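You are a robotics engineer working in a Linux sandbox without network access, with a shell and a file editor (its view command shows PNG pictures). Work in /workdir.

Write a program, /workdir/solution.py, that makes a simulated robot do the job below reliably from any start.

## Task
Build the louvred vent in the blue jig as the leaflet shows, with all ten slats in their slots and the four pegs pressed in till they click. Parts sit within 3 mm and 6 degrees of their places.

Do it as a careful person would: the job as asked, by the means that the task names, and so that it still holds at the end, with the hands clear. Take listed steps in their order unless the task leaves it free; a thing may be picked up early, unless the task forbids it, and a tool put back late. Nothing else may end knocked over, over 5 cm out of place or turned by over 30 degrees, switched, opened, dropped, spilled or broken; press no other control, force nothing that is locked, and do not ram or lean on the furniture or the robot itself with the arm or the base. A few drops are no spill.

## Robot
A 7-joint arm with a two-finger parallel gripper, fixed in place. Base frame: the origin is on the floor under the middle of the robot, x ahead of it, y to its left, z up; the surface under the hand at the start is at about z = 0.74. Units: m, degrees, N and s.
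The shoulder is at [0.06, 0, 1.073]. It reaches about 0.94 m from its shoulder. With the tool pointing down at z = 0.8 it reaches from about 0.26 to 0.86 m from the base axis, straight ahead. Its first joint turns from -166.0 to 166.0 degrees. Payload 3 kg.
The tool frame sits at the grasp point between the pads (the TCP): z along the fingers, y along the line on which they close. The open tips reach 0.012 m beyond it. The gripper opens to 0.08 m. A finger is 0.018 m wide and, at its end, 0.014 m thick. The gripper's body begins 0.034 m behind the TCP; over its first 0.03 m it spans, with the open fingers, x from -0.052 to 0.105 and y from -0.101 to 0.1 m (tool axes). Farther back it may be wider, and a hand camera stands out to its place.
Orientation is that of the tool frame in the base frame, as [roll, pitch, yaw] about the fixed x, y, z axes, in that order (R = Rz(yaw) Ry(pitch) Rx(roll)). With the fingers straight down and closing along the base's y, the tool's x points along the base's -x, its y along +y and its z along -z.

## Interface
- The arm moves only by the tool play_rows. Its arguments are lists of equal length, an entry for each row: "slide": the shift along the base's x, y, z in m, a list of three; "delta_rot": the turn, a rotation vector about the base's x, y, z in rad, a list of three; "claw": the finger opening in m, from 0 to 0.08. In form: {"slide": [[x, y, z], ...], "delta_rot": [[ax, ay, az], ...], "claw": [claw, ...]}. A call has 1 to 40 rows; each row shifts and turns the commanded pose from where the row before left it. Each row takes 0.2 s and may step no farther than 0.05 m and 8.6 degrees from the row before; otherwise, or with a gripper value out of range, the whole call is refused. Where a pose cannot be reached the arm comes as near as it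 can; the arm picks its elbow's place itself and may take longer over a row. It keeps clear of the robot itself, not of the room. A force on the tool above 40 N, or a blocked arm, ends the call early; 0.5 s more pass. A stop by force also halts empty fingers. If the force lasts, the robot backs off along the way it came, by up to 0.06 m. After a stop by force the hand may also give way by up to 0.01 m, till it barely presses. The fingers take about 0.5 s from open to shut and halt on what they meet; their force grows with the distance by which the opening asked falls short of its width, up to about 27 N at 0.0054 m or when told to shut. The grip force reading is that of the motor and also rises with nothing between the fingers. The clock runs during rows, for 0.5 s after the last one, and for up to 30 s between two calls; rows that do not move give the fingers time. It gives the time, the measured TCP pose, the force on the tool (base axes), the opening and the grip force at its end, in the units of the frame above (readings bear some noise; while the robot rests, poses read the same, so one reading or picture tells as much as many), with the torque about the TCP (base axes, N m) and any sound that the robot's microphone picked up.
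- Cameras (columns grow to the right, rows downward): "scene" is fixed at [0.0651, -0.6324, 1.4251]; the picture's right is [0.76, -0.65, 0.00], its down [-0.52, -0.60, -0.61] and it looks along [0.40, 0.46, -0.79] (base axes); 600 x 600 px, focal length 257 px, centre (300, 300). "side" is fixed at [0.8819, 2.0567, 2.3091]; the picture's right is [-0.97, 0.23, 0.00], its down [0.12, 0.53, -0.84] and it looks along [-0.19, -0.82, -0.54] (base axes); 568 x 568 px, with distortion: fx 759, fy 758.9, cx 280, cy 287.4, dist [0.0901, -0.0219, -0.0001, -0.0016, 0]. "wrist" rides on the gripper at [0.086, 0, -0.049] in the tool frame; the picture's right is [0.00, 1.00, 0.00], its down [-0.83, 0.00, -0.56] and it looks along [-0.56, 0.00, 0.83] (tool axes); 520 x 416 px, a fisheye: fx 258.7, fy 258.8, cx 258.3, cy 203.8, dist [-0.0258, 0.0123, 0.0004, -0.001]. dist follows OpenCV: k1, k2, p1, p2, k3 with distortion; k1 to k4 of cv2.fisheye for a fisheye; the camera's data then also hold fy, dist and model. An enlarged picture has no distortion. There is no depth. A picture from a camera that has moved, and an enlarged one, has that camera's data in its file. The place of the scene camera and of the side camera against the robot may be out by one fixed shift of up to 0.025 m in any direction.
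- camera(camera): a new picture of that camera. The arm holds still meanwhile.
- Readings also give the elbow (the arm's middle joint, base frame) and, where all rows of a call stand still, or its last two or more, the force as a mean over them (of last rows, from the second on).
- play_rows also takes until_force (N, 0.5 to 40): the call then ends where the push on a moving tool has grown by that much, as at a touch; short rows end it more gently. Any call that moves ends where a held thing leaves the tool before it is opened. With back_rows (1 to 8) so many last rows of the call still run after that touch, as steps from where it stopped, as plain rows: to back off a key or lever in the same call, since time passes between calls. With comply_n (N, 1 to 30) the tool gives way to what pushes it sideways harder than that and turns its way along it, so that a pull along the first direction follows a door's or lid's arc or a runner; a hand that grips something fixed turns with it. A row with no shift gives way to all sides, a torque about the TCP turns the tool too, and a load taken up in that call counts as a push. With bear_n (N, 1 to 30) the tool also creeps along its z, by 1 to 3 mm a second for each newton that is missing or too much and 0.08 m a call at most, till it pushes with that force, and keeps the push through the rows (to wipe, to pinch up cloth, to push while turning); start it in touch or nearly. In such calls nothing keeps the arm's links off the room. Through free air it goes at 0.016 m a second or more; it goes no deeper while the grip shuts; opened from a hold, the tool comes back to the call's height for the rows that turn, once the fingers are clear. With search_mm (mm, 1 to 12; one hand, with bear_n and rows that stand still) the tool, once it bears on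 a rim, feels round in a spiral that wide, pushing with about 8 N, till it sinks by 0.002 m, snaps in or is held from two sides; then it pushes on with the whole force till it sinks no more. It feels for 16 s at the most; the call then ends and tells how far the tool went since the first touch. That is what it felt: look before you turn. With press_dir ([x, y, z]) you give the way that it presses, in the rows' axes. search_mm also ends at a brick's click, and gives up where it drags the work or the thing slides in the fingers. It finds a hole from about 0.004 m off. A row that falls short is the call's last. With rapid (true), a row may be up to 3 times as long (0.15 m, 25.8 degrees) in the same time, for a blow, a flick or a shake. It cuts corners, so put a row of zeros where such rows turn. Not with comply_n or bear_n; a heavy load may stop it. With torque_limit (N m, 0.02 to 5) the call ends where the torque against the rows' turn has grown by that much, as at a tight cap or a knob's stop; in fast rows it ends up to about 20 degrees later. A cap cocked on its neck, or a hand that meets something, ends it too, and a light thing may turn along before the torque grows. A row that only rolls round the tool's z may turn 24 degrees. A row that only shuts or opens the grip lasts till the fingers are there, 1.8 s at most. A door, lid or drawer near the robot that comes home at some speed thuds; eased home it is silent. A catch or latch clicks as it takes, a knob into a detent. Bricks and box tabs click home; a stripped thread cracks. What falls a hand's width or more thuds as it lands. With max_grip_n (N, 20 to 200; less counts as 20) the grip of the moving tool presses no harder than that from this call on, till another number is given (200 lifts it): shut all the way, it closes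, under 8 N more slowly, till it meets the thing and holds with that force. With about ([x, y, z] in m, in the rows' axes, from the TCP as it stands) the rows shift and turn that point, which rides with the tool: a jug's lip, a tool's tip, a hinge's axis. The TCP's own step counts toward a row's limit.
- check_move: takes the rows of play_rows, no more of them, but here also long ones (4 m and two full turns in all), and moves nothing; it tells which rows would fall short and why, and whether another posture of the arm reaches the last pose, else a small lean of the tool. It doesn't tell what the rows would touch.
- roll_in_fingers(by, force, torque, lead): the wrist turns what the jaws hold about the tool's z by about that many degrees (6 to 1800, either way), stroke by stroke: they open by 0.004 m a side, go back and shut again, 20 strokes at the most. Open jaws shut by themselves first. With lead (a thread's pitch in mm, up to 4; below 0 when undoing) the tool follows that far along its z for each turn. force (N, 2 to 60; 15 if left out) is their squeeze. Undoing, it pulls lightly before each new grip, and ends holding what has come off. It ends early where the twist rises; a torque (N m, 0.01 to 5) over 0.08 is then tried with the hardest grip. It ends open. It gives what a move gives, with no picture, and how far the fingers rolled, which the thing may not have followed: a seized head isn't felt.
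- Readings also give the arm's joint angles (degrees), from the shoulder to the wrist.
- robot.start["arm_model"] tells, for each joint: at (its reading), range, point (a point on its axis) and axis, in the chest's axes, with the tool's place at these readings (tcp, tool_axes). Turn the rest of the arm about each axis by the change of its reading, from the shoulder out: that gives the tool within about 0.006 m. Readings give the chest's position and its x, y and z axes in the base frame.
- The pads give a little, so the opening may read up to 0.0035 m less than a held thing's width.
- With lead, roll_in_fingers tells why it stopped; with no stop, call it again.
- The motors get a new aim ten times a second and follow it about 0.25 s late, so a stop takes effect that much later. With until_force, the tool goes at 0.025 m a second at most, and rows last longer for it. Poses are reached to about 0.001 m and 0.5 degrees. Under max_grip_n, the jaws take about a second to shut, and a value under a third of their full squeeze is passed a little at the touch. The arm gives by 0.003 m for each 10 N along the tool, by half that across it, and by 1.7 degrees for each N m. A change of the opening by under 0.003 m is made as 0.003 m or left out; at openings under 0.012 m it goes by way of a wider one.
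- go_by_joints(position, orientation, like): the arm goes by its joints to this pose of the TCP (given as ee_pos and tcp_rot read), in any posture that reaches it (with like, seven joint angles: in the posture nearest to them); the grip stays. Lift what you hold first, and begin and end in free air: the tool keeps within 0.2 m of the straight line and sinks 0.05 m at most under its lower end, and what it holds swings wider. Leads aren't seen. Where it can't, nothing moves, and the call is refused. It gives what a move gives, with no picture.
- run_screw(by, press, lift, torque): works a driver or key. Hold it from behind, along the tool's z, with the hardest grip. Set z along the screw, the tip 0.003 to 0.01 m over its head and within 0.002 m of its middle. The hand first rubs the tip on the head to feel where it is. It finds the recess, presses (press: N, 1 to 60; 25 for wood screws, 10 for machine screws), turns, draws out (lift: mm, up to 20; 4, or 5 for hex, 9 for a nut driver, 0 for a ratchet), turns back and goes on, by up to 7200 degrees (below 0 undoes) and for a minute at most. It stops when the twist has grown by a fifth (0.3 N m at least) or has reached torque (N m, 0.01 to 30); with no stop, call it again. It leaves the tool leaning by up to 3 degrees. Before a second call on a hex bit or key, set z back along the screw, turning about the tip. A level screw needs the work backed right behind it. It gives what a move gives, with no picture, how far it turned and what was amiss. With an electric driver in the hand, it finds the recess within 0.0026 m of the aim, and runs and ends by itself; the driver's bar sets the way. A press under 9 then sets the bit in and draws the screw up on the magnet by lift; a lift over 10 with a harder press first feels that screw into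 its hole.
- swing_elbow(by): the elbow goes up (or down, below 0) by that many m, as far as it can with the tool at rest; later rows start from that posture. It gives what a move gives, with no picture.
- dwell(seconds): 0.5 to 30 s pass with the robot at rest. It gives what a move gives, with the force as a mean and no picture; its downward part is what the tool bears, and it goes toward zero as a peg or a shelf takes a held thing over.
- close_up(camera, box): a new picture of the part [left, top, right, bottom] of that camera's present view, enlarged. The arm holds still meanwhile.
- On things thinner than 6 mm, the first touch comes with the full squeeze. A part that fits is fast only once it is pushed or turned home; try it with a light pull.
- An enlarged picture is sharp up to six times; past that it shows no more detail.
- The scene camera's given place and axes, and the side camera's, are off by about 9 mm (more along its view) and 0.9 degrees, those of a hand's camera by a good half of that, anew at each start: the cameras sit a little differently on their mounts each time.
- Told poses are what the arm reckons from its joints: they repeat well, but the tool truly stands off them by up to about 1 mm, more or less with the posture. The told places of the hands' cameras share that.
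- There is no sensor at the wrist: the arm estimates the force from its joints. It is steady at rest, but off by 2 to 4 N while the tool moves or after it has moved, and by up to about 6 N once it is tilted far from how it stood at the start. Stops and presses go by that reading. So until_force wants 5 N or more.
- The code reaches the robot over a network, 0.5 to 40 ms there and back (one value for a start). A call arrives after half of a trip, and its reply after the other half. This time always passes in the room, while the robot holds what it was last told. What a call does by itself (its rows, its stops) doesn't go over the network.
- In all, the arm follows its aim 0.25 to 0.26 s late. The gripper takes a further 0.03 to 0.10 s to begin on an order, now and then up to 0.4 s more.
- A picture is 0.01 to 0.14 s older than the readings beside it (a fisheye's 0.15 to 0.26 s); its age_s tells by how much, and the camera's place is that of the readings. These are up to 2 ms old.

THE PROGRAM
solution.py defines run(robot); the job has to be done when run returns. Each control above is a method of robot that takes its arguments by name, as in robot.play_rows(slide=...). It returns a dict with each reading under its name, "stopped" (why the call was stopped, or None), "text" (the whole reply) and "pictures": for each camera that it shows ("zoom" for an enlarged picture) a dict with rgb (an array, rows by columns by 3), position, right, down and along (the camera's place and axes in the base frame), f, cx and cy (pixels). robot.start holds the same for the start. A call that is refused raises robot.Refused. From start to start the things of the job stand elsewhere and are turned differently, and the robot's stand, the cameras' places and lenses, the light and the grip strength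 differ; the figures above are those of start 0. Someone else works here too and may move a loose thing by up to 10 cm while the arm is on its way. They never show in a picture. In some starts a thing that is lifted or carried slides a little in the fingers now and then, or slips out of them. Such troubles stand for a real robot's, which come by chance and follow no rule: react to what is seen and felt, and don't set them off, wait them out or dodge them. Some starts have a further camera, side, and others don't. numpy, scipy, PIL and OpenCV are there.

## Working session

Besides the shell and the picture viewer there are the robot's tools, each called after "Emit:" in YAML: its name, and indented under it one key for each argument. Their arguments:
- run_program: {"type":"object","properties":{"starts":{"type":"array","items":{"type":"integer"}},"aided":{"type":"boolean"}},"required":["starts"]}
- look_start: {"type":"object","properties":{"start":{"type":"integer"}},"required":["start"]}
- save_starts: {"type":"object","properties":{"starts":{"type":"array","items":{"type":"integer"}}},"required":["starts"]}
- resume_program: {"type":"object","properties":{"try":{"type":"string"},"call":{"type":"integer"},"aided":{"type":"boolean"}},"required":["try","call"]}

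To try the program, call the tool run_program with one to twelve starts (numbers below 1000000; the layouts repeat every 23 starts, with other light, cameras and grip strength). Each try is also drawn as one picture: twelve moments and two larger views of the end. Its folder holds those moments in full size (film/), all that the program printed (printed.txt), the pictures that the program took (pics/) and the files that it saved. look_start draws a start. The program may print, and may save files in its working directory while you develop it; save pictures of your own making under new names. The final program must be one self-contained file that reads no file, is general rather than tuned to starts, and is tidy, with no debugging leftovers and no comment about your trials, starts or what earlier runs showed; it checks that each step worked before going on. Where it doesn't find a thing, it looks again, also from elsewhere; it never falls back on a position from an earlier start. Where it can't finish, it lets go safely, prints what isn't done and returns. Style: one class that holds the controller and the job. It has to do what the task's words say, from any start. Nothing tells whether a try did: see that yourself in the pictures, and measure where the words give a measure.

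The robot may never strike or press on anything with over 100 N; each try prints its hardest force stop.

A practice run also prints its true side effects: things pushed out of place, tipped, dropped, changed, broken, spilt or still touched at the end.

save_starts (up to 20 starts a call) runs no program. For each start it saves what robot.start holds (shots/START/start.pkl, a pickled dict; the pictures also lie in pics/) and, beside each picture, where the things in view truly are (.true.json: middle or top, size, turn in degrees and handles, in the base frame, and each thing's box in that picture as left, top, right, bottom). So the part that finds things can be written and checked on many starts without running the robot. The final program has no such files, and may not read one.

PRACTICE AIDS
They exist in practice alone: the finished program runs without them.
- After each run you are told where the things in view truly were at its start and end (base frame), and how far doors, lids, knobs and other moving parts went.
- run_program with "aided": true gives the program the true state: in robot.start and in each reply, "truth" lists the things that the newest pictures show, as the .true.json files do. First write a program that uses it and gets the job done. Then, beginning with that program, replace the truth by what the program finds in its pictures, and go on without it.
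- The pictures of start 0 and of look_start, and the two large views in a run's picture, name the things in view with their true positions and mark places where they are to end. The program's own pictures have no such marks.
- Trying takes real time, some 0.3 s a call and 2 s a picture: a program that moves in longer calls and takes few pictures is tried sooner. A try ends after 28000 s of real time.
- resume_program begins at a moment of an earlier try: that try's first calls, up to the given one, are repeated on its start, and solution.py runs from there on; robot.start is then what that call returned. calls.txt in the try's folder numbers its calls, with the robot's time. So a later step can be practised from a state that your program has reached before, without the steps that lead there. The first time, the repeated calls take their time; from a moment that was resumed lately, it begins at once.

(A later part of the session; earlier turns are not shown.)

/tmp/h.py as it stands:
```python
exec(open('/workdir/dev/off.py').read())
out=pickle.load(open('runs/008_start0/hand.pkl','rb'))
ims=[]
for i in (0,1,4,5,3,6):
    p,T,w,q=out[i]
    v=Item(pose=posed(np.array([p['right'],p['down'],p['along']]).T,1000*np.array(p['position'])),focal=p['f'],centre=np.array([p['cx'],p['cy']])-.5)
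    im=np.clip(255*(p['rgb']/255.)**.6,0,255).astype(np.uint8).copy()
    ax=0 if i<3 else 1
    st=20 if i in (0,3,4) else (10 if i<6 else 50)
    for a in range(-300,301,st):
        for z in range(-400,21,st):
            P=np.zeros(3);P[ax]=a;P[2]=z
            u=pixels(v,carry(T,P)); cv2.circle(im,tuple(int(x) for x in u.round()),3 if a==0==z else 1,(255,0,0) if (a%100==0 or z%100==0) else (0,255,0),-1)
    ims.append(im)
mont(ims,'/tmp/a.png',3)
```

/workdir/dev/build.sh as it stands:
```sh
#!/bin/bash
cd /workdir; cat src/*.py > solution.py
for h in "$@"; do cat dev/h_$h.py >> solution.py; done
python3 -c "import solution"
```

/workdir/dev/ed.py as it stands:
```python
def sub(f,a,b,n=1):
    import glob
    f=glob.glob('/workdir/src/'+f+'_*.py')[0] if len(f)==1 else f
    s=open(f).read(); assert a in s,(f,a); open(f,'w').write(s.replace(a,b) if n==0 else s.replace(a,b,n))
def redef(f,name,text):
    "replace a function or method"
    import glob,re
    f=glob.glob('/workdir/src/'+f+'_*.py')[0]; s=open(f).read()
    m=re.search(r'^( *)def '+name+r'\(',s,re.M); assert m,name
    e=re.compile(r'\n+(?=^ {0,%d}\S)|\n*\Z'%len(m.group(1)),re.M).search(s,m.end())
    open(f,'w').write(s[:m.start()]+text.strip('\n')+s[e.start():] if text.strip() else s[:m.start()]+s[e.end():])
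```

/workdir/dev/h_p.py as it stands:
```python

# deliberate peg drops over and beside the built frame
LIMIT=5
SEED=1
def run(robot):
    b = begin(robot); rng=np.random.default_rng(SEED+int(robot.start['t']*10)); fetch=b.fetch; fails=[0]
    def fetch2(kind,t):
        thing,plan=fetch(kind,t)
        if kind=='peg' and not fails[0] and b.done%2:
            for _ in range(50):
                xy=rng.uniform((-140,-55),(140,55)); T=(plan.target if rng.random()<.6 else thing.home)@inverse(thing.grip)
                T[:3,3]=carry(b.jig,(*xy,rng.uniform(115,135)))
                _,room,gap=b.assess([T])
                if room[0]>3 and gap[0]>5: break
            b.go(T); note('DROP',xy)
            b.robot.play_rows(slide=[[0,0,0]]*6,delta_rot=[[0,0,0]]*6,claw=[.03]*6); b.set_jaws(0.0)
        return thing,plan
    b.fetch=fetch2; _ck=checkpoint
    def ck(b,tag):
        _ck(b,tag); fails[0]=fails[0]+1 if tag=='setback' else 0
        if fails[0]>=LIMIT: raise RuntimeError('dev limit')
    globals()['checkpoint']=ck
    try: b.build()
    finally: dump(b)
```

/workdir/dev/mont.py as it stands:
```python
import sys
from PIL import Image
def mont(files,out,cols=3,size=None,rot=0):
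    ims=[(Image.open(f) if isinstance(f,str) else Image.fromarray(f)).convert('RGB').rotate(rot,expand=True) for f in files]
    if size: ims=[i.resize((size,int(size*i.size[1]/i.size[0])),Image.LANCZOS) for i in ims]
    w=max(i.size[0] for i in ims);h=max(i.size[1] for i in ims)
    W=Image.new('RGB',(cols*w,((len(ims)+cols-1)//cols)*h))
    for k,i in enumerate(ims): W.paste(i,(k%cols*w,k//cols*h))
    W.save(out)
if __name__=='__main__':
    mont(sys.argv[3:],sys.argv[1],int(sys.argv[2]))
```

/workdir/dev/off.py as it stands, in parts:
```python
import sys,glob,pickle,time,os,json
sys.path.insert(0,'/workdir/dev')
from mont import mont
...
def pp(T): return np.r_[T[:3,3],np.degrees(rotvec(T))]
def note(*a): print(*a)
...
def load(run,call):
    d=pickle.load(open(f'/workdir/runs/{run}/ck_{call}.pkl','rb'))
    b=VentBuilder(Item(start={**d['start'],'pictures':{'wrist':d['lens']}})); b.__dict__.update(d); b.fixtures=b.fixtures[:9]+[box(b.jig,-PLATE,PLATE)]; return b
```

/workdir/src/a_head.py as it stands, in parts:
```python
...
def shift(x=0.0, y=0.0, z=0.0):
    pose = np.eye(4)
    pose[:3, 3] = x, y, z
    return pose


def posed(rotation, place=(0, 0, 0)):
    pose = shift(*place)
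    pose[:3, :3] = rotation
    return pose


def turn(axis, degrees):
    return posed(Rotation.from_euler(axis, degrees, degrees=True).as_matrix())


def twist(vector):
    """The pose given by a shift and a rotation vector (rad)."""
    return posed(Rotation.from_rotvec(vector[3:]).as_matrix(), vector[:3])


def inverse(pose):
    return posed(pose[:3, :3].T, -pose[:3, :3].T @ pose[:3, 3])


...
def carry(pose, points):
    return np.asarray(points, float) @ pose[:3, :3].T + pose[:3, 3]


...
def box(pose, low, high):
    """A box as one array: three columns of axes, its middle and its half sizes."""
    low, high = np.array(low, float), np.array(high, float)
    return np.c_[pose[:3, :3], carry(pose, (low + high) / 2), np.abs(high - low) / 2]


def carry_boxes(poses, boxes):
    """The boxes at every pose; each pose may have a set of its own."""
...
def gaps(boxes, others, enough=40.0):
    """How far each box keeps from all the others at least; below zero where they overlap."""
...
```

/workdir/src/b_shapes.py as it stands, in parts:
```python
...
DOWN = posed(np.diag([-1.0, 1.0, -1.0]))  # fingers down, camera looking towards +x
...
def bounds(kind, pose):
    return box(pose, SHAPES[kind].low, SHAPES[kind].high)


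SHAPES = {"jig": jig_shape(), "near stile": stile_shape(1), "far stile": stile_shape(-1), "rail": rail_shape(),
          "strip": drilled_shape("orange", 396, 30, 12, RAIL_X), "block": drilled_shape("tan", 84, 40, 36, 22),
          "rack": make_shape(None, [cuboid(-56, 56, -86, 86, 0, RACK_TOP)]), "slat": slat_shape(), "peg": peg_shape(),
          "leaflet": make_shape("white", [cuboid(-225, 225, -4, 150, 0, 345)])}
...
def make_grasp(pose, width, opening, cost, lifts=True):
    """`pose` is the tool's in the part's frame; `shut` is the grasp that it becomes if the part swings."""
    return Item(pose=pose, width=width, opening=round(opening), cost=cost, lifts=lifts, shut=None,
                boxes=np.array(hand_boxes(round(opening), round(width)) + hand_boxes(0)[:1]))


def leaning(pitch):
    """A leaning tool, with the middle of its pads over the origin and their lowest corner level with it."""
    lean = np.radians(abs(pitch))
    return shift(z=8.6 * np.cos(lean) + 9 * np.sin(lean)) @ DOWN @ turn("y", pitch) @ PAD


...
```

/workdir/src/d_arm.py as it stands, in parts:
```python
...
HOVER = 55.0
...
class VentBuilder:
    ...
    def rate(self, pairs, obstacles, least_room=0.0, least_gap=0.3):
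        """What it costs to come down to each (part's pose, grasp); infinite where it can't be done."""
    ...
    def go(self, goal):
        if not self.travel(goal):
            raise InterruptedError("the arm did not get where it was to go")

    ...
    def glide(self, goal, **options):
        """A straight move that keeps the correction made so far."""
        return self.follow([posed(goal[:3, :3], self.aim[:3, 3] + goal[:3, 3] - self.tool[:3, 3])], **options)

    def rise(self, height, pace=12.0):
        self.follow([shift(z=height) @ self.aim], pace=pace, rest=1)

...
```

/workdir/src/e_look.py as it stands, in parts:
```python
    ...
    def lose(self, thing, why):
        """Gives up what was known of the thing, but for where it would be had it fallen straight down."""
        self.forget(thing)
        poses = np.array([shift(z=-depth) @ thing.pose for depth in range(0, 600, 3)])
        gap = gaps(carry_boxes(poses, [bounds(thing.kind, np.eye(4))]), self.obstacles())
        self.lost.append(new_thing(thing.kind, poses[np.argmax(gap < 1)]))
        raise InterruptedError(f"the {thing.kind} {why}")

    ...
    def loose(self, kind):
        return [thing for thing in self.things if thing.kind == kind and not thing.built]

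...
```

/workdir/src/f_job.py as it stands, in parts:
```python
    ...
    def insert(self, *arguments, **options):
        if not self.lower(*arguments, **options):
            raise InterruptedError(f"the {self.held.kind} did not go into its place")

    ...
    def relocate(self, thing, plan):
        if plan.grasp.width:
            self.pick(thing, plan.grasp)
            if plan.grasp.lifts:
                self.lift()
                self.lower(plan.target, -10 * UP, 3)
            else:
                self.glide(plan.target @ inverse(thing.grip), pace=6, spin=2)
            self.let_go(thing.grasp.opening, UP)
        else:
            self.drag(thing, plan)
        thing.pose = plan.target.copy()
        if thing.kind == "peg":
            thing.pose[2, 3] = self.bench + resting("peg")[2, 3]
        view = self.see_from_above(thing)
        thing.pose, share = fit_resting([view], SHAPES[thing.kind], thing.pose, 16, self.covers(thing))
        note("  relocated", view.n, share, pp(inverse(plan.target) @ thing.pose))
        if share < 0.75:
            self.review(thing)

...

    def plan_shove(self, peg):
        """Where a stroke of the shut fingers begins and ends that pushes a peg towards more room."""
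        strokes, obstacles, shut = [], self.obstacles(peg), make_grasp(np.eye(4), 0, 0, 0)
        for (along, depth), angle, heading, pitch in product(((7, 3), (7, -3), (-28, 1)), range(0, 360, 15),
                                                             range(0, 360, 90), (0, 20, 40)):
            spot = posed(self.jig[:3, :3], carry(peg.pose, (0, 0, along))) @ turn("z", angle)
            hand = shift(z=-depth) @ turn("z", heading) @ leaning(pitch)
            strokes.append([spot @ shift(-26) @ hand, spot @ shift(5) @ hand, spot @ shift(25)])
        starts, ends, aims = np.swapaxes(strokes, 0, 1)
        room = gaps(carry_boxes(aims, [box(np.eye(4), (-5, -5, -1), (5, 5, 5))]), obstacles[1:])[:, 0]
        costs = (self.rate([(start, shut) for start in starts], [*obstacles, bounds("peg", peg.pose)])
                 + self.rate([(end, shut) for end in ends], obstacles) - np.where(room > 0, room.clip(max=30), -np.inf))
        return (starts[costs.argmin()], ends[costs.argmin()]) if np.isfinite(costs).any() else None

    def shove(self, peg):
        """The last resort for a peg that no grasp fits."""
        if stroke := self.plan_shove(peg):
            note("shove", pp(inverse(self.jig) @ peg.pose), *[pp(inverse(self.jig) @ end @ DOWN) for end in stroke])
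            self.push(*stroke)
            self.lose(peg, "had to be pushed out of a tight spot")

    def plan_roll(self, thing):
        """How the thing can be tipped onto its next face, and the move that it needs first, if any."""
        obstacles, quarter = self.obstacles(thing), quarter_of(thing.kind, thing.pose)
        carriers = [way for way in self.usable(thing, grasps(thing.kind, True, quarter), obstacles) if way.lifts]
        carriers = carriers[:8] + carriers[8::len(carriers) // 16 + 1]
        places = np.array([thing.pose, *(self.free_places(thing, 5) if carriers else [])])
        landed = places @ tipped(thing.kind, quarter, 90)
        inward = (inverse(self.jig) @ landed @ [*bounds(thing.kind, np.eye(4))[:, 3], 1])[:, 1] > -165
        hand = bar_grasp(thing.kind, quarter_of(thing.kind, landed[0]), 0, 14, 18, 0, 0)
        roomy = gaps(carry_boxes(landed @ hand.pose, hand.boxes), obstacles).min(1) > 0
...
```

```bash
cd /workdir; for d in 044_start48 046_start49 053_start72; do echo == $d; grep -a -e DROP -e SETB -e inspect -e shove -e "move aside" -e pushed runs/$d/notes.txt | grep -B1 -A5 shove| cut -c1-190; done; for d in runs/043* runs/047* runs/050* runs/055*; do grep -a -B3 "SETBACK the .* slipped" $d/notes.txt | grep -a -e grip -e SETB -e "in hand" | cut -c1-40 | tr '\n' ' '; echo; done | grep .
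```

```text
== 044_start48
[801] move aside peg (-156.45 143.75 -0.8 -110.54 18.09 122.8) None
[801] shove (-156.45 143.75 -0.8 -110.54 18.09 122.8) (-182.98 129.13 17.91 -46.68 19.34 128.25) (-161.06 151.05 17.91 -46.68 19.34 128.25)
[810]   pushed (-1.43 0.1 -1.08 -0.05 0.09 0.16)
[812] SETBACK the peg had to be pushed out of a tight spot
[844] inspect peg 10 0.78 (-139.62 157.37 -3.25 -84.52 58.1 104.62) 0 from (-139 156.12 -0.85 -85.12 49.14 94.54)
== 046_start49
[918] move aside peg (-214.74 -2.55 8.34 -78.7 54.92 87.25) None
[918] shove (-214.74 -2.55 8.34 -78.7 54.92 87.25) (-217.14 29.99 18.06 0 -0 90) (-217.14 -1.01 18.06 0 -0 90)
[927]   pushed (-1.24 0.06 -0.39 0.2 -0 0.28)
[929] SETBACK the peg had to be pushed out of a tight spot
[962] inspect peg 63 0.8 (-178.51 8.37 4.89 -61.87 73.13 69.12) 0 from (-214.74 -2.55 8.34 -78.7 54.92 87.25)
[962] move aside peg (-178.51 8.37 4.89 -63.95 70.34 66.06) None
[962] SETBACK no peg can be taken
== 053_start72
[849] move aside peg (-48.47 44.45 41.13 112.99 12.72 -126.93) None
[849] shove (-48.47 44.45 41.13 112.99 12.72 -126.93) (-79.24 36.48 59.3 -2.62 19.89 14.85) (-49.3 44.5 59.3 -2.62 19.89 14.85)
[856]   pushed (0.12 0.75 -0.02 0.28 0.01 0.06)
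[858] SETBACK the peg had to be pushed out of a tight spot
[890] inspect peg 49 0.9 (-41.92 38.85 36.26 123.11 -13.53 -83.61) 0 from (-48.47 44.45 41.13 112.99 12.72 -126.93)
[896] inspect peg 52 0.09 (-647.07 179.81 71.78 -115.73 0.06 -136.7) 0 from (-670 188 59.15 -120.44 0 133.77)
[899] inspect peg 55 0.0 (653.16 158.79 59.15 -14.65 83.08 16.27) 0 from (653.16 158.79 59.15 -14.65 83.08 16.27)
[83]   grip 14.6 (-0.3 -0.08 -0.25 0.09  [88]   in hand 30 (0 -0 0) 0.87 0.87 [89] SETBACK the peg slipped out of the  
[151]   grip 29.9 (0.48 -0.13 0.3 -0.12  [155] SETBACK the far stile slipped out  [684]   grip 14.9 (0.04 -0.25 0.15 -0.18 [688] SETBACK the peg slipped out of the 
[172]   grip 29.7 (-0.24 0.57 0.09 -0.07 [175] SETBACK the far stile slipped out  
[274]   grip 29.9 (0.26 -0.17 -0.13 0.06 [278] SETBACK the near stile slipped out 
[240]   grip 35.8 (-0.38 0.08 0.33 0.1 0 [243] SETBACK the rail slipped out of th 
[523]   grip 5.1 (-0.29 -0.77 -0.16 0.11 [527] SETBACK the slat slipped out of th [766]   grip 14.7 (-0.27 0.07 0.02 0.05  [770] SETBACK the peg slipped out of the [931]   grip 14.7 (-0.01 -0.84 0.74 0.09 [936] SETBACK the peg slipped out of the 
[317]   grip 5.0 (0.2 -0.05 0.05 0.12 -0 [321] SETBACK the slat slipped out of th [655]   in hand 126 (0 -0 0) 0.39 0.39 [656] SETBACK the slat slipped out of th 
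[522]   grip 29.4 (0.31 -0.05 -0.05 -0.0 [526] SETBACK the strip slipped out of t [574]   grip 29.4 (-0.41 0.56 0.05 -0 -0 [577] SETBACK the strip slipped out of t [800]   grip 15.0 (0.61 -0.08 0.58 0.11  [804] SETBACK the peg slipped out of the 
[209]   grip 35.7 (0.31 0.08 -0.32 -0.11 [212] SETBACK the rail slipped out of th 
[148]   grip 14.6 (-0.13 0.02 0.21 0.11  [152] SETBACK the peg slipped out of the 
[353]   grip 5.2 (0.15 -0.23 -0.2 -0.1 0 [355] SETBACK the slat slipped out of th [690]   grip 14.8 (-0.72 0.1 -0.25 0.14  [694] SETBACK the peg slipped out of the 
[68]   grip 6.2 (-0.16 -0.27 -0.24 0.04  [73] SETBACK the peg slipped out of the  
[628]   grip 14.7 (0.17 0.15 -0.02 0.11  [633] SETBACK the peg slipped out of the 
[179]   grip 35.7 (-0.31 -0.01 -0.08 0.0 [183] SETBACK the rail slipped out of th 
```

```bash
cd /workdir; cat > /tmp/e.py <<'E'
import sys; sys.path.insert(0,'/workdir/dev')
from ed import *
redef('f','drag','''    def drag(self, start, end):
        """A stroke in which the tips of the shut fingers bear on a thing."""
        self.opening = 0.0
        self.go(shift(z=HOVER) @ start)
        self.glide(start, pace=4, until_force=6)
        self.glide(end, pace=4, bear_n=7)
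        self.aim = self.tool
        self.rise(HOVER)
''')
sub('f','self.drag(thing, plan)','self.drag(thing.pose @ plan.grasp.pose, plan.target @ plan.grasp.pose)')
redef('f','plan_shove','''    def shoves(self, peg):
        """Strokes of the shut fingers that push a peg from behind, or roll it under their tips."""
        top = carry(peg.pose, SHAPES["peg"].corners)[:, 2].max()
        for along, angle, heading in product((7, -28), range(0, 360, 15), range(0, 360, 90)):
            spot = posed(self.jig[:3, :3], carry(peg.pose, (0, 0, along))) @ turn("z", angle)
            ways = [(self.push, height, pitch, -26, 5, 0)
                    for height, pitch in product((-3, 3) if along > 0 else [-1], (0, 20, 40))]
            ways += [(self.drag, top - 1 - spot[2, 3], 0, 0, 28, 8)] * (along > 0)
            for act, height, pitch, start, end, cost in ways:
                hand = shift(z=height) @ turn("z", heading) @ leaning(pitch)
                yield Item(act=act, start=spot @ shift(start) @ hand, end=spot @ shift(end) @ hand,
                           aim=spot @ shift(25), cost=cost)
''')
redef('f','shove','''    def shove(self, peg):
        """The last resort for a peg that no grasp fits is a stroke towards more room."""
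        strokes, obstacles, shut = list(self.shoves(peg)), self.obstacles(peg), make_grasp(np.eye(4), 0, 0, 0)
        starts, ends, aims, costs = zip(*((stroke.start, stroke.end, stroke.aim, stroke.cost) for stroke in strokes))
        walls = [wall for wall in obstacles if wall[2, 3] + np.abs(wall[2, :3]) @ wall[:, 4] > peg.pose[2, 3] - 1]
        room = gaps(carry_boxes(aims, [box(np.eye(4), (-5, -5, -1), (5, 5, 5))]), walls, 30.0)[:, 0]
        behind = gaps(carry_boxes(starts, shut.boxes), [bounds("peg", peg.pose)]).min(1) > 0
        sound = (room > 0) & (behind | [stroke.act == self.drag for stroke in strokes])
        costs = np.where(sound, costs - room, np.inf)
        costs += self.rate([(tool, shut) for tool in starts + ends], obstacles).reshape(2, -1).sum(0)
        if np.isfinite(costs).any():
            stroke = strokes[costs.argmin()]
            note("shove", stroke.act.__name__, pp(inverse(self.jig) @ peg.pose), *[pp(inverse(self.jig) @ end @ DOWN) for end in (stroke.start, stroke.end)])
            stroke.act(stroke.start, stroke.end)
            self.lose(peg, "had to be pushed out of a tight spot")
''')
E
python3 /tmp/e.py; cat > /tmp/s.py <<'E'
exec(open('/workdir/dev/off.py').read())
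for run,ck,poses in (('054_start81',811,[None]),('054_start82',786,[None,(41.32,44.66,41.41,-0.21,81.59,0.2)]),('054_start85',903,[None,(-48.47,44.45,41.13,112.99,12.72,-126.93),(-214.74,-2.55,8.34,-78.7,54.92,87.25)]),('054_start86',904,[None,(-156.45,143.75,-0.8,-110.54,18.09,122.8),(41,56.5,42,0,81.3,0),(41,-56.5,42,0,81.3,0)])):
  for p in poses:
    b=load(run,ck)
    def push(s,e): pass
    def drag(s,e): pass
    b.push,b.drag=push,drag
    peg=b.loose('peg')[0]
    if p: peg.pose=b.jig@twist(np.r_[p[:3],np.radians(p[3:])])
    t=time.time()
    try: b.shove(peg); print('none')
    except InterruptedError: pass
    print(time.time()-t)
E
python3 /tmp/s.py
```

```text
shove drag [20.47 46.24 38.17 -0.4  43.36  1.08] [25.27 46.34 63.69 -0.   -0.   90.  ] [25.27 18.34 63.69 -0.   -0.   90.  ]
0.7707555294036865
shove push [   9.71   47.17   17.15 -162.3    10.08   70.4 ] [58.18 44.65 50.26  0.   40.   -0.  ] [27.18 44.65 50.26  0.   40.   -0.  ]
0.36303281784057617
shove drag [41.32 44.66 41.41 -0.21 81.59  0.2 ] [48.24 44.69 62.08 -0.   -0.   90.  ] [48.24 16.69 62.08 -0.   -0.   90.  ]
1.0356674194335938
shove drag [43.45 49.28 42.04 -3.37 81.17  3.97] [50.34 49.86 62.78 -0.   -0.   90.  ] [50.34 21.86 62.78 -0.   -0.   90.  ]
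0.8765983581542969
shove push [ -48.47   44.45   41.13  112.99   12.72 -126.93] [-79.8   51.74  59.92 -26.11  34.03  71.75] [-49.85  43.72  59.92 -26.11  34.03  71.75]
1.0632920265197754
shove push [-214.74   -2.55    8.34  -78.7    54.92   87.25] [-212.52   29.67   27.04  -56.69    7.46  155.75] [-220.55   -0.28   27.04  -56.69    7.46  155.75]
0.5088331699371338
shove drag [43.46 50.61 41.94 -1.3  81.33  1.5 ] [50.38 50.83 62.65 -0.    0.   90.  ] [50.38 22.83 62.65 -0.    0.   90.  ]
0.7964355945587158
shove push [-156.45  143.75   -0.8  -110.54   18.09  122.8 ] [-186.15  133.98   17.29  -20.91   12.07  118.57] [-159.3   149.48   17.29  -20.91   12.07  118.57]
0.4359142780303955
shove push [41.  56.5 42.   0.  81.3  0. ] [ 73.92  58.69  61.04 -31.3   31.3   85.99] [ 42.92  58.69  61.04 -31.3   31.3   85.99]
0.48615384101867676
shove push [ 41.  -56.5  42.    0.   81.3   0. ] [ 73.92 -54.31  61.04 -31.3   31.3   85.99] [ 42.92 -54.31  61.04 -31.3   31.3   85.99]
0.4748561382293701
```

```bash
cd /workdir; cat > /tmp/e.py <<'E'
import sys; sys.path.insert(0,'/workdir/dev')
from ed import *
sub('f','''[(self.drag, top - 1 - spot[2, 3], 0, 0, 28, 8)] * (along > 0)''','''[(self.drag, top - 1 - spot[2, 3], 0, start, 28, 8 + start) for start in (0, 7) if along > 0]''')
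sub('/workdir/dev/h_p.py',"SEED+int(robot.start['t']*10)","SEED+int(robot.start['t']*10)+int(robot.start['pictures']['wrist']['rgb'].sum())")
sub('/workdir/dev/h_p.py'," and b.done%2","")
sub('/workdir/dev/h_p.py',"(-140,-55),(140,55)","(-170,-75),(170,75)")
sub('/workdir/dev/h_p.py',"LIMIT=5","LIMIT=6")
E
python3 /tmp/e.py; python3 /tmp/s.py | grep shove | tail -3; bash dev/build.sh log p; rm -f notes.txt
```

```text
shove push [-156.45  143.75   -0.8  -110.54   18.09  122.8 ] [-186.15  133.98   17.29  -20.91   12.07  118.57] [-159.3   149.48   17.29  -20.91   12.07  118.57]
shove drag [41.  56.5 42.   0.  81.3  0. ] [47.92 49.5  62.72 -0.    0.   90.  ] [47.92 28.5  62.72 -0.    0.   90.  ]
shove drag [ 41.  -56.5  42.    0.   81.3   0. ] [ 47.92 -49.5   62.72  -0.     0.    90.  ] [ 47.92 -28.5   62.72  -0.     0.    90.  ]
```

Emit:
run_program:
  starts: [101,102,103,104,105,106,107,108]
  aided: true

```text
start 101: the program ran to its end; ended at 2124 s after 1150 calls; force stops 0; side effects: none; picture: runs/056_start101/film.png
truly, at the start (base frame, m): near louvre stile middle [0.518, 0.154, 0.76], turned 176.0 degrees; dovetailed rail middle [0.538, 0.295, 0.76], turned -11.0 degrees; cover strip middle [0.355, -0.091, 0.746], turned -91.0 degrees; louvre slat middle [0.316, 0.324, 0.77], turned 179.0 degrees; louvre slat middle [0.349, 0.322, 0.77], turned 179.0 degrees; louvre slat middle [0.382, 0.321, 0.77], turned 180.0 degrees; louvre slat middle [0.415, 0.319, 0.77], turned 178.0 degrees; louvre slat middle [0.448, 0.317, 0.77], turned 179.0 degrees; far louvre stile middle [0.559, -0.363, 0.76], turned 4.0 degrees; dovetailed rail middle [0.659, -0.625, 0.76], turned -88.0 degrees; cover strip middle [0.683, -0.113, 0.746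], turned -90.0 degrees; louvre slat middle [0.313, -0.541, 0.77], turned 180.0 degrees; louvre slat middle [0.346, -0.543, 0.77], turned 180.0 degrees; louvre slat middle [0.379, -0.545, 0.77], turned 180.0 degrees; louvre slat middle [0.412, -0.546, 0.77], turned 180.0 degrees; louvre slat middle [0.445, -0.548, 0.77], turned 180.0 degrees
truly, at the end (base frame, m): near louvre stile middle [0.415, -0.11, 0.769], turned -90.0 degrees; dovetailed rail middle [0.495, 0.059, 0.769], turned 90.0 degrees; cover strip middle [0.415, -0.109, 0.795], turned -90.0 degrees; louvre slat middle [0.494, -0.235, 0.769], turned 90.0 degrees; louvre slat middle [0.494, -0.067, 0.769], turned 90.0 degrees; louvre slat middle [0.495, -0.039, 0.769], turned 90.0 degrees; louvre slat middle [0.495, -0.011, 0.769], turned 90.0 degrees; louvre slat middle [0.495, 0.016, 0.77], turned 90.0 degrees; far louvre stile middle [0.575, -0.109, 0.769], turned -90.0 degrees; dovetailed rail middle [0.495, -0.278, 0.769], turned 90.0 degrees; cover strip middle [0.574, -0.11, 0.795], turned -90.0 degrees; louvre slat middle [0.495, -0.207, 0.769], turned 90.0 degrees; louvre slat middle [0.495, -0.179, 0.769], turned 90.0 degrees; louvre slat middle [0.494, -0.151, 0.769], turned 90.0 degrees; louvre slat middle [0.494, -0.123, 0.769], turned 90.0 degrees; louvre slat middle [0.494, -0.095, 0.769], turned 90.0 degrees
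Setback: the rail does not lie in its place.
Setback: the peg slipped out of the fingers.
Setback: the peg slipped out of the fingers.
Setback: the peg slipped out of the fingers.
Setback: the peg had to be pushed out of a tight spot.
Setback: no peg can be taken.
Setback: no peg can be taken.
Setback: no peg can be taken.
Setback: no peg can be taken.
Setback: no peg can be taken.
Setback: no peg can be taken.
Stopped, because dev limit. Not done: peg 4.

start 102: the program ran to its end; ended at 2135 s after 1211 calls; force stops 0; side effects: none; picture: runs/056_start102/film.png
truly, at the start (base frame, m): near louvre stile middle [0.553, 0.18, 0.76], turned -179.0 degrees; dovetailed rail middle [0.551, 0.363, 0.76], turned 0.0 degrees; cover strip middle [0.358, -0.06, 0.746], turned -89.0 degrees; louvre slat middle [0.323, 0.318, 0.77], turned 178.0 degrees; louvre slat middle [0.356, 0.32, 0.77], turned 178.0 degrees; louvre slat middle [0.389, 0.322, 0.77], turned 180.0 degrees; louvre slat middle [0.422, 0.323, 0.77], turned 177.0 degrees; louvre slat middle [0.455, 0.325, 0.77], turned 178.0 degrees; far louvre stile middle [0.503, -0.31, 0.76], turned 4.0 degrees; dovetailed rail middle [0.729, -0.566, 0.76], turned 160.0 degrees; cover strip middle [0.65, -0.057, 0.746], turned -85.0 degrees; louvre slat middle [0.331, -0.441, 0.77], turned -180.0 degrees; louvre slat middle [0.364, -0.441, 0.77], turned -180.0 degrees; louvre slat middle [0.397, -0.44, 0.77], turned -180.0 degrees; louvre slat middle [0.43, -0.44, 0.77], turned -180.0 degrees; louvre slat middle [0.463, -0.439, 0.77], turned -180.0 degrees
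truly, at the end (base frame, m): near louvre stile middle [0.415, -0.059, 0.769], turned -90.0 degrees; dovetailed rail middle [0.495, 0.108, 0.769], turned 90.0 degrees; cover strip middle [0.575, -0.06, 0.795], turned 90.0 degrees; louvre slat middle [0.495, -0.185, 0.769], turned 90.0 degrees; louvre slat middle [0.495, -0.017, 0.769], turned 90.0 degrees; louvre slat middle [0.495, 0.011, 0.769], turned 90.0 degrees; louvre slat middle [0.495, 0.039, 0.769], turned 90.0 degrees; louvre slat middle [0.495, 0.067, 0.769], turned 90.0 degrees; far louvre stile middle [0.575, -0.059, 0.769], turned -90.0 degrees; dovetailed rail middle [0.495, -0.227, 0.769], turned 90.0 degrees; cover strip middle [0.415, -0.06, 0.795], turned -90.0 degrees; louvre slat middle [0.495, -0.157, 0.769], turned 90.0 degrees; louvre slat middle [0.495, -0.129, 0.769], turned 90.0 degrees; louvre slat middle [0.495, -0.101, 0.769], turned 90.0 degrees; louvre slat middle [0.496, -0.073, 0.769], turned 90.0 degrees; louvre slat middle [0.495, -0.045, 0.769], turned 90.0 degrees
Setback: the peg slipped out of the fingers.
Setback: the peg slipped out of the fingers.
Setback: the peg slipped out of the fingers.
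Setback: the peg had to be pushed out of a tight spot.
Setback: the peg had to be pushed out of a tight spot.
Setback: the peg had to be pushed out of a tight spot.
The vent is built.

start 103: the program ran to its end; ended at 2433 s after 1298 calls; force stops 0; side effects: none; picture: runs/056_start103/film.png
truly, at the start (base frame, m): near louvre stile middle [0.285, 0.489, 0.76], turned -136.0 degrees; dovetailed rail middle [0.164, 0.642, 0.76], turned 50.0 degrees; cover strip middle [0.341, 0.201, 0.746], turned -46.0 degrees; louvre slat middle [0.04, 0.473, 0.77], turned -98.0 degrees; louvre slat middle [0.06, 0.499, 0.77], turned -98.0 degrees; louvre slat middle [0.079, 0.526, 0.77], turned -96.0 degrees; louvre slat middle [0.099, 0.552, 0.77], turned -98.0 degrees; louvre slat middle [0.118, 0.579, 0.77], turned -98.0 degrees; far louvre stile middle [0.665, 0.109, 0.76], turned 46.0 degrees; dovetailed rail middle [0.791, 0.017, 0.76], turned 54.0 degrees; cover strip middle [0.59, 0.458, 0.746], turned -60.0 degrees; louvre slat middle [0.613, -0.104, 0.77], turned -132.0 degrees; louvre slat middle [0.638, -0.083, 0.77], turned -132.0 degrees; louvre slat middle [0.664, -0.062, 0.77], turned -132.0 degrees; louvre slat middle [0.689, -0.041, 0.77], turned -132.0 degrees; louvre slat middle [0.715, -0.02, 0.77], turned -132.0 degrees
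truly, at the end (base frame, m): near louvre stile middle [0.406, 0.251, 0.769], turned -45.0 degrees; dovetailed rail middle [0.344, 0.427, 0.769], turned -45.0 degrees; cover strip middle [0.406, 0.251, 0.795], turned -45.0 degrees; louvre slat middle [0.553, 0.219, 0.769], turned 135.0 degrees; louvre slat middle [0.432, 0.337, 0.769], turned 135.0 degrees; louvre slat middle [0.413, 0.357, 0.769], turned 135.0 degrees; louvre slat middle [0.394, 0.378, 0.769], turned 135.0 degrees; louvre slat middle [0.374, 0.397, 0.769], turned 135.0 degrees; far louvre stile middle [0.52, 0.364, 0.769], turned -45.0 degrees; dovetailed rail middle [0.582, 0.189, 0.769], turned -45.0 degrees; cover strip middle [0.52, 0.364, 0.795], turned -45.0 degrees; louvre slat middle [0.532, 0.239, 0.769], turned 135.0 degrees; louvre slat middle [0.513, 0.259, 0.769], turned 135.0 degrees; louvre slat middle [0.493, 0.279, 0.769], turned 135.0 degrees; louvre slat middle [0.473, 0.299, 0.769], turned 135.0 degrees; louvre slat middle [0.453, 0.317, 0.77], turned 135.0 degrees
Setback: the peg has moved.
Setback: the rail slipped out of the fingers.
Setback: the strip slipped out of the fingers.
Setback: the peg slipped out of the fingers.
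Setback: the peg slipped out of the fingers.
Setback: the peg slipped out of the fingers.
Setback: the peg had to be pushed out of a tight spot.
Setback: the peg had to be pushed out of a tight spot.
Setback: the peg had to be pushed out of a tight spot.
Setback: the peg had to be pushed out of a tight spot.
Setback: the peg had to be pushed out of a tight spot.
Setback: the peg had to be pushed out of a tight spot.
Stopped, because dev limit. Not done: peg 4.

start 104: the program ran to its end; ended at 2244 s after 1268 calls; force stops 0; side effects: none; picture: runs/056_start104/film.png
truly, at the start (base frame, m): near louvre stile middle [0.517, 0.216, 0.76], turned 177.0 degrees; dovetailed rail middle [0.539, 0.399, 0.76], turned -7.0 degrees; cover strip middle [0.316, -0.07, 0.746], turned -87.0 degrees; louvre slat middle [0.325, 0.41, 0.77], turned 180.0 degrees; louvre slat middle [0.355, 0.398, 0.77], turned 180.0 degrees; louvre slat middle [0.386, 0.385, 0.77], turned 180.0 degrees; louvre slat middle [0.417, 0.373, 0.77], turned 180.0 degrees; louvre slat middle [0.447, 0.361, 0.77], turned 180.0 degrees; far louvre stile middle [0.505, -0.317, 0.76], turned 0.0 degrees; dovetailed rail middle [0.538, -0.461, 0.76], turned 12.0 degrees; cover strip middle [0.639, -0.083, 0.746], turned -87.0 degrees; louvre slat middle [0.319, -0.5, 0.77], turned 180.0 degrees; louvre slat middle [0.352, -0.498, 0.77], turned 180.0 degrees; louvre slat middle [0.385, -0.496, 0.77], turned 180.0 degrees; louvre slat middle [0.418, -0.495, 0.77], turned 180.0 degrees; louvre slat middle [0.451, -0.493, 0.77], turned 180.0 degrees
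truly, at the end (base frame, m): near louvre stile middle [0.415, -0.059, 0.769], turned -90.0 degrees; dovetailed rail middle [0.495, 0.109, 0.769], turned 90.0 degrees; cover strip middle [0.575, -0.06, 0.795], turned 90.0 degrees; louvre slat middle [0.495, -0.185, 0.769], turned 90.0 degrees; louvre slat middle [0.494, -0.017, 0.769], turned 90.0 degrees; louvre slat middle [0.495, 0.011, 0.769], turned 90.0 degrees; louvre slat middle [0.495, 0.039, 0.769], turned 90.0 degrees; louvre slat middle [0.495, 0.067, 0.769], turned 90.0 degrees; far louvre stile middle [0.575, -0.06, 0.769], turned -90.0 degrees; dovetailed rail middle [0.495, -0.227, 0.769], turned 90.0 degrees; cover strip middle [0.415, -0.059, 0.795], turned -90.0 degrees; louvre slat middle [0.495, -0.157, 0.769], turned 90.0 degrees; louvre slat middle [0.495, -0.129, 0.769], turned 90.0 degrees; louvre slat middle [0.495, -0.101, 0.769], turned 90.0 degrees; louvre slat middle [0.495, -0.073, 0.769], turned 90.0 degrees; louvre slat middle [0.495, -0.045, 0.769], turned 90.0 degrees
Setback: the strip does not lie in its place.
Setback: the strip slipped out of the fingers.
Setback: the peg slipped out of the fingers.
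Setback: the peg was not found again.
Setback: the peg slipped out of the fingers.
Setback: the peg slipped out of the fingers.
Setback: the peg slipped out of the fingers.
The vent is built.

start 105: the program ran to its end; ended at 1765 s after 970 calls; force stops 0; side effects: none; picture: runs/056_start105/film.png
truly, at the start (base frame, m): near louvre stile middle [0.508, 0.044, 0.76], turned 180.0 degrees; dovetailed rail middle [0.543, 0.179, 0.76], turned -7.0 degrees; cover strip middle [0.329, -0.216, 0.746], turned -86.0 degrees; louvre slat middle [0.341, 0.251, 0.77], turned 0.0 degrees; louvre slat middle [0.373, 0.242, 0.77], turned 0.0 degrees; louvre slat middle [0.405, 0.233, 0.77], turned 0.0 degrees; louvre slat middle [0.436, 0.224, 0.77], turned 0.0 degrees; louvre slat middle [0.468, 0.214, 0.77], turned 0.0 degrees; far louvre stile middle [0.701, -0.46, 0.76], turned 2.0 degrees; dovetailed rail middle [0.552, -0.654, 0.76], turned 3.0 degrees; cover strip middle [0.673, -0.199, 0.746], turned -92.0 degrees; louvre slat middle [0.349, -0.629, 0.77], turned 0.0 degrees; louvre slat middle [0.379, -0.642, 0.77], turned 0.0 degrees; louvre slat middle [0.41, -0.654, 0.77], turned 0.0 degrees; louvre slat middle [0.44, -0.667, 0.77], turned 0.0 degrees; louvre slat middle [0.471, -0.679, 0.77], turned 0.0 degrees
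truly, at the end (base frame, m): near louvre stile middle [0.415, -0.21, 0.769], turned -90.0 degrees; dovetailed rail middle [0.495, -0.042, 0.769], turned -90.0 degrees; cover strip middle [0.415, -0.21, 0.795], turned -90.0 degrees; louvre slat middle [0.495, -0.336, 0.769], turned 90.0 degrees; louvre slat middle [0.495, -0.168, 0.769], turned 90.0 degrees; louvre slat middle [0.494, -0.14, 0.769], turned 90.0 degrees; louvre slat middle [0.495, -0.112, 0.769], turned 90.0 degrees; louvre slat middle [0.496, -0.084, 0.769], turned 90.0 degrees; far louvre stile middle [0.575, -0.21, 0.769], turned -90.0 degrees; dovetailed rail middle [0.495, -0.378, 0.769], turned -90.0 degrees; cover strip middle [0.576, -0.211, 0.795], turned -90.0 degrees; louvre slat middle [0.495, -0.196, 0.769], turned 90.0 degrees; louvre slat middle [0.495, -0.224, 0.769], turned 90.0 degrees; louvre slat middle [0.495, -0.252, 0.769], turned 90.0 degrees; louvre slat middle [0.495, -0.28, 0.769], turned 90.0 degrees; louvre slat middle [0.496, -0.308, 0.769], turned 90.0 degrees
Setback: the peg slipped out of the fingers.
Setback: the peg slipped out of the fingers.
Setback: the peg had to be pushed out of a tight spot.
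Setback: the peg had to be pushed out of a tight spot.
The vent is built.

start 106: the program ran to its end; ended at 2197 s after 1160 calls; force stops 1, the hardest at 40 N; side effects: none; picture: runs/056_start106/film.png
truly, at the start (base frame, m): near louvre stile middle [0.52, 0.212, 0.76], turned 180.0 degrees; dovetailed rail middle [0.536, 0.388, 0.76], turned 8.0 degrees; cover strip middle [0.33, -0.02, 0.746], turned -91.0 degrees; louvre slat middle [0.308, 0.359, 0.77], turned 178.0 degrees; louvre slat middle [0.341, 0.357, 0.77], turned 178.0 degrees; louvre slat middle [0.374, 0.354, 0.77], turned 180.0 degrees; louvre slat middle [0.407, 0.352, 0.77], turned 178.0 degrees; louvre slat middle [0.439, 0.35, 0.77], turned 178.0 degrees; far louvre stile middle [0.505, -0.326, 0.76], turned 1.0 degrees; dovetailed rail middle [0.551, -0.497, 0.76], turned -3.0 degrees; cover strip middle [0.666, -0.083, 0.746], turned -88.0 degrees; louvre slat middle [0.314, -0.477, 0.77], turned -175.0 degrees; louvre slat middle [0.347, -0.474, 0.77], turned -175.0 degrees; louvre slat middle [0.38, -0.471, 0.77], turned -175.0 degrees; louvre slat middle [0.413, -0.468, 0.77], turned -175.0 degrees; louvre slat middle [0.445, -0.465, 0.77], turned -175.0 degrees
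truly, at the end (base frame, m): near louvre stile middle [0.415, -0.06, 0.769], turned -90.0 degrees; dovetailed rail middle [0.496, 0.108, 0.769], turned -90.0 degrees; cover strip middle [0.416, -0.061, 0.795], turned -90.0 degrees; louvre slat middle [0.496, -0.186, 0.769], turned 90.0 degrees; louvre slat middle [0.495, -0.018, 0.769], turned 90.0 degrees; louvre slat middle [0.495, 0.01, 0.769], turned 90.0 degrees; louvre slat middle [0.495, 0.038, 0.769], turned 90.0 degrees; louvre slat middle [0.495, 0.066, 0.77], turned 90.0 degrees; far louvre stile middle [0.575, -0.06, 0.769], turned -90.0 degrees; dovetailed rail middle [0.495, -0.228, 0.769], turned -90.0 degrees; cover strip middle [0.575, -0.06, 0.795], turned -90.0 degrees; louvre slat middle [0.495, -0.158, 0.769], turned 90.0 degrees; louvre slat middle [0.496, -0.13, 0.769], turned 90.0 degrees; louvre slat middle [0.495, -0.102, 0.769], turned 90.0 degrees; louvre slat middle [0.496, -0.074, 0.769], turned 90.0 degrees; louvre slat middle [0.495, -0.046, 0.769], turned 90.0 degrees
Setback: the peg slipped out of the fingers.
Setback: the peg slipped out of the fingers.
Setback: the peg slipped out of the fingers.
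Setback: the peg slipped out of the fingers.
Setback: the peg had to be pushed out of a tight spot.
Setback: the peg had to be pushed out of a tight spot.
Setback: the peg had to be pushed out of a tight spot.
Setback: the peg had to be pushed out of a tight spot.
Setback: the peg had to be pushed out of a tight spot.
Stopped, because dev limit. Not done: peg 4.

start 107: the program ran to its end; ended at 2175 s after 1166 calls; force stops 0; side effects: none; picture: runs/056_start107/film.png
truly, at the start (base frame, m): near louvre stile middle [0.331, 0.456, 0.76], turned -136.0 degrees; dovetailed rail middle [0.245, 0.579, 0.76], turned 45.0 degrees; cover strip middle [0.389, 0.128, 0.746], turned -45.0 degrees; louvre slat middle [0.129, 0.429, 0.77], turned -135.0 degrees; louvre slat middle [0.135, 0.462, 0.77], turned -135.0 degrees; louvre slat middle [0.14, 0.494, 0.77], turned -135.0 degrees; louvre slat middle [0.146, 0.527, 0.77], turned -135.0 degrees; louvre slat middle [0.152, 0.559, 0.77], turned -135.0 degrees; far louvre stile middle [0.709, 0.097, 0.76], turned 45.0 degrees; dovetailed rail middle [0.849, -0.006, 0.76], turned 50.0 degrees; cover strip middle [0.615, 0.407, 0.746], turned -47.0 degrees; louvre slat middle [0.67, -0.128, 0.77], turned -135.0 degrees; louvre slat middle [0.69, -0.102, 0.77], turned -135.0 degrees; louvre slat middle [0.71, -0.075, 0.77], turned -135.0 degrees; louvre slat middle [0.73, -0.049, 0.77], turned -135.0 degrees; louvre slat middle [0.75, -0.023, 0.77], turned -135.0 degrees
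truly, at the end (base frame, m): near louvre stile middle [0.442, 0.215, 0.769], turned -45.0 degrees; dovetailed rail middle [0.38, 0.391, 0.769], turned -45.0 degrees; cover strip middle [0.443, 0.216, 0.795], turned -45.0 degrees; louvre slat middle [0.41, 0.361, 0.77], turned 135.0 degrees; louvre slat middle [0.429, 0.341, 0.769], turned 135.0 degrees; louvre slat middle [0.449, 0.322, 0.769], turned 135.0 degrees; louvre slat middle [0.568, 0.203, 0.769], turned 135.0 degrees; louvre slat middle [0.588, 0.183, 0.769], turned 135.0 degrees; far louvre stile middle [0.556, 0.329, 0.769], turned -45.0 degrees; dovetailed rail middle [0.618, 0.153, 0.769], turned -45.0 degrees; cover strip middle [0.556, 0.329, 0.795], turned -45.0 degrees; louvre slat middle [0.548, 0.223, 0.769], turned 135.0 degrees; louvre slat middle [0.529, 0.242, 0.769], turned 135.0 degrees; louvre slat middle [0.509, 0.262, 0.769], turned 135.0 degrees; louvre slat middle [0.489, 0.282, 0.769], turned 135.0 degrees; louvre slat middle [0.469, 0.302, 0.769], turned 135.0 degrees
Setback: the peg slipped out of the fingers.
Setback: the peg slipped out of the fingers.
Setback: the peg had to be pushed out of a tight spot.
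Setback: the peg had to be pushed out of a tight spot.
Setback: the peg had to be pushed out of a tight spot.
Setback: the peg had to be pushed out of a tight spot.
Setback: the peg had to be pushed out of a tight spot.
Setback: the peg had to be pushed out of a tight spot.
Setback: the peg had to be pushed out of a tight spot.
Setback: the peg had to be pushed out of a tight spot.
Stopped, because dev limit. Not done: peg 4.

start 108: the program ran to its end; ended at 2147 s after 1162 calls; force stops 1, the hardest at 45 N; side effects: none; picture: runs/056_start108/film.png
truly, at the start (base frame, m): near louvre stile middle [0.47, 0.062, 0.76], turned 180.0 degrees; dovetailed rail middle [0.499, 0.226, 0.76], turned -4.0 degrees; cover strip middle [0.285, -0.211, 0.746], turned -91.0 degrees; louvre slat middle [0.293, 0.174, 0.77], turned 178.0 degrees; louvre slat middle [0.326, 0.172, 0.77], turned 178.0 degrees; louvre slat middle [0.359, 0.171, 0.77], turned 180.0 degrees; louvre slat middle [0.392, 0.169, 0.77], turned 177.0 degrees; louvre slat middle [0.425, 0.168, 0.77], turned 178.0 degrees; far louvre stile middle [0.47, -0.482, 0.76], turned 0.0 degrees; dovetailed rail middle [0.508, -0.659, 0.76], turned 0.0 degrees; cover strip middle [0.618, -0.202, 0.746], turned -78.0 degrees; louvre slat middle [0.277, -0.628, 0.77], turned 180.0 degrees; louvre slat middle [0.31, -0.627, 0.77], turned 180.0 degrees; louvre slat middle [0.343, -0.625, 0.77], turned 180.0 degrees; louvre slat middle [0.376, -0.624, 0.77], turned 180.0 degrees; louvre slat middle [0.409, -0.622, 0.77], turned 180.0 degrees
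truly, at the end (base frame, m): near louvre stile middle [0.365, -0.211, 0.769], turned -90.0 degrees; dovetailed rail middle [0.445, -0.042, 0.769], turned -90.0 degrees; cover strip middle [0.366, -0.211, 0.795], turned -90.0 degrees; louvre slat middle [0.446, -0.336, 0.769], turned 90.0 degrees; louvre slat middle [0.445, -0.168, 0.769], turned 90.0 degrees; louvre slat middle [0.446, -0.14, 0.769], turned 90.0 degrees; louvre slat middle [0.446, -0.112, 0.769], turned 90.0 degrees; louvre slat middle [0.446, -0.084, 0.769], turned 90.0 degrees; far louvre stile middle [0.525, -0.211, 0.769], turned -90.0 degrees; dovetailed rail middle [0.446, -0.379, 0.769], turned -90.0 degrees; cover strip middle [0.526, -0.211, 0.795], turned -90.0 degrees; louvre slat middle [0.446, -0.308, 0.769], turned 90.0 degrees; louvre slat middle [0.445, -0.28, 0.769], turned 90.0 degrees; louvre slat middle [0.445, -0.252, 0.769], turned 90.0 degrees; louvre slat middle [0.446, -0.224, 0.769], turned 90.0 degrees; louvre slat middle [0.446, -0.196, 0.769], turned 90.0 degrees
Setback: the peg slipped out of the fingers.
Setback: the peg slipped out of the fingers.
Setback: the peg slipped out of the fingers.
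Setback: the peg slipped out of the fingers.
Setback: the peg had to be pushed out of a tight spot.
Setback: the peg had to be pushed out of a tight spot.
Setback: the peg had to be pushed out of a tight spot.
The vent is built.
```

```bash
cd /workdir
for s in 101 103 106 107; do echo == $s; grep -a -e DROP -e shove -e "move aside" runs/056_start$s/notes.txt | sed -n '/DROP/,$p' | grep -v "None" | sed -E 's/\.[0-9]+//g' | cut -c1-120 ; grep -a "move aside" runs/056_start$s/notes.txt | tail -1; done; for s in 102 105 108; do echo == $s; grep -a -e shove runs/056_start$s/notes.txt | sed -E 's/\.[0-9]+//g' | cut -c1-120;  grep -a "move aside" runs/056_start$s/notes.txt | tail -1| sed -E 's/\.[0-9]+//g'; done
```

```text
== 101
[691] DROP (-130 67)
[802] DROP (95 0)
[836] move aside peg (87 1 38 30 123 -15) (145 223 -0 20 82 -22)
[920] DROP (-101 -45)
[952] shove drag (-91 -45 38 0 43 0) (-86 -45 64 -0 0 -90) (-86 -17 64 -0 0 -90)
[1147] move aside peg (-143.09 18.56 17.86 51.76 55.19 -74.71) None
== 103
[785] DROP (-43 -3)
[820] move aside peg (-53 -4 37 -22 122 12) (5 209 -0 6 83 -7)
[900] DROP (-3 -61)
[985] DROP (159 -17)
[1018] move aside peg (142 -44 42 84 61 -80) (301 -27 -0 -8 83 9)
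[1079] shove push (-23 -13 26 -42 58 62) (-19 18 47 0 40 -0) (-19 -12 47 0 40 -0)
[1118] shove push (-25 -26 24 -40 60 59) (-21 5 44 0 40 -0) (-21 -25 44 0 40 -0)
[1159] shove push (-25 -27 24 -38 58 58) (-20 4 45 0 40 -0) (-20 -26 45 0 40 -0)
[1203] shove push (-25 -28 24 -37 59 56) (-20 3 45 0 40 -0) (-20 -27 45 0 40 -0)
[1242] shove push (-24 -28 25 -35 59 55) (-19 2 46 0 40 -0) (-19 -28 46 0 40 -0)
[1284] shove push (-23 -30 27 -32 56 52) (-18 0 48 0 40 -0) (-18 -30 48 0 40 -0)
[1284] move aside peg (-23.63 -30.46 27.07 -32.25 56.83 52.91) None
== 106
[663] DROP (54 26)
[755] DROP (-44 41)
[791] move aside peg (-35 40 38 0 44 0) (-65 182 -0 -21 81 24)
[877] DROP (64 44)
[959] DROP (-125 -61)
[1007] shove push (-136 -35 26 -150 32 71) (-140 -44 57 0 40 0) (-109 -44 57 0 40 0)
[1047] shove drag (-135 -35 25 -136 43 76) (-140 -32 62 -0 0 90) (-140 -4 62 -0 0 90)
[1081] shove drag (-135 -35 26 -136 44 76) (-140 -32 61 -0 0 90) (-140 -4 61 -0 0 90)
[1117] shove drag (-135 -35 26 -136 44 76) (-140 -32 62 -0 0 90) (-140 -4 62 -0 0 90)
[1153] shove drag (-135 -36 26 -135 46 76) (-140 -32 62 -0 0 90) (-140 -4 62 -0 0 90)
[1153] move aside peg (-135.7 -36.07 26.15 -135.09 46.06 76.19) None
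== 107
[654] DROP (-130 -37)
[746] DROP (-105 54)
[825] shove push (-120 -41 38 1 41 -4) (-141 -46 62 -36 27 100) (-111 -38 62 -36 27 100)
[867] shove drag (-91 51 38 -0 44 -0) (-86 51 64 0 0 90) (-86 23 64 0 0 90)
[940] shove push (-119 -42 38 -0 40 -0) (-140 -46 61 -36 27 100) (-110 -38 61 -36 27 100)
[985] shove push (-119 -42 38 -0 40 -0) (-140 -46 61 -36 27 100) (-110 -38 61 -36 27 100)
[1028] shove push (-119 -42 38 -0 40 -0) (-140 -46 61 -36 27 100) (-110 -38 61 -36 27 100)
[1071] shove push (-119 -42 38 -0 40 0) (-140 -47 61 -36 27 100) (-110 -38 61 -36 27 100)
[1112] shove push (-119 -42 38 -0 40 -0) (-140 -47 62 -36 27 100) (-110 -39 62 -36 27 100)
[1152] shove push (-119 -41 38 -0 41 0) (-140 -46 61 -36 27 100) (-110 -38 61 -36 27 100)
[1152] move aside peg (-119.28 -41.93 38.54 -0.14 41.06 0.05) None
== 102
[1038] shove drag (168 -28 21 -110 74 63) (166 -23 57 0 0 180) (138 -23 57 0 0 180)
[1072] shove drag (188 -54 42 20 10 -125) (187 -56 70 0 0 90) (187 -28 70 0 0 90)
[1130] shove push (267 -36 -0 -52 71 58) (263 -4 17 -2 19 14) (271 -34 17 -2 19 14)
[1105] move aside peg (188 -31 42 -20 10 125) (270 -38 -0 -48 73 54)
== 105
[796] shove drag (-91 -44 38 0 43 -1) (-86 -44 64 0 0 90) (-86 -16 64 0 0 90)
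[868] shove drag (136 -130 -0 7 83 -8) (143 -131 19 -0 -0 105) (150 -158 19 -0 -0 105)
[901] move aside peg (134 -136 -0 4 83 -4) (151 -178 -0 26 81 -29)
== 108
[981] shove push (-36 43 38 -0 44 0) (-55 52 61 -26 34 71) (-25 44 61 -26 34 71)
[1023] shove push (-34 42 38 0 43 -1) (-54 51 61 -26 34 71) (-24 43 61 -26 34 71)
[1062] shove push (-34 41 38 2 43 -5) (-54 49 61 -26 34 71) (-24 41 61 -26 34 71)
[1099] move aside peg (-34 40 38 0 43 -2) (8 182 -0 -20 82 22)
```

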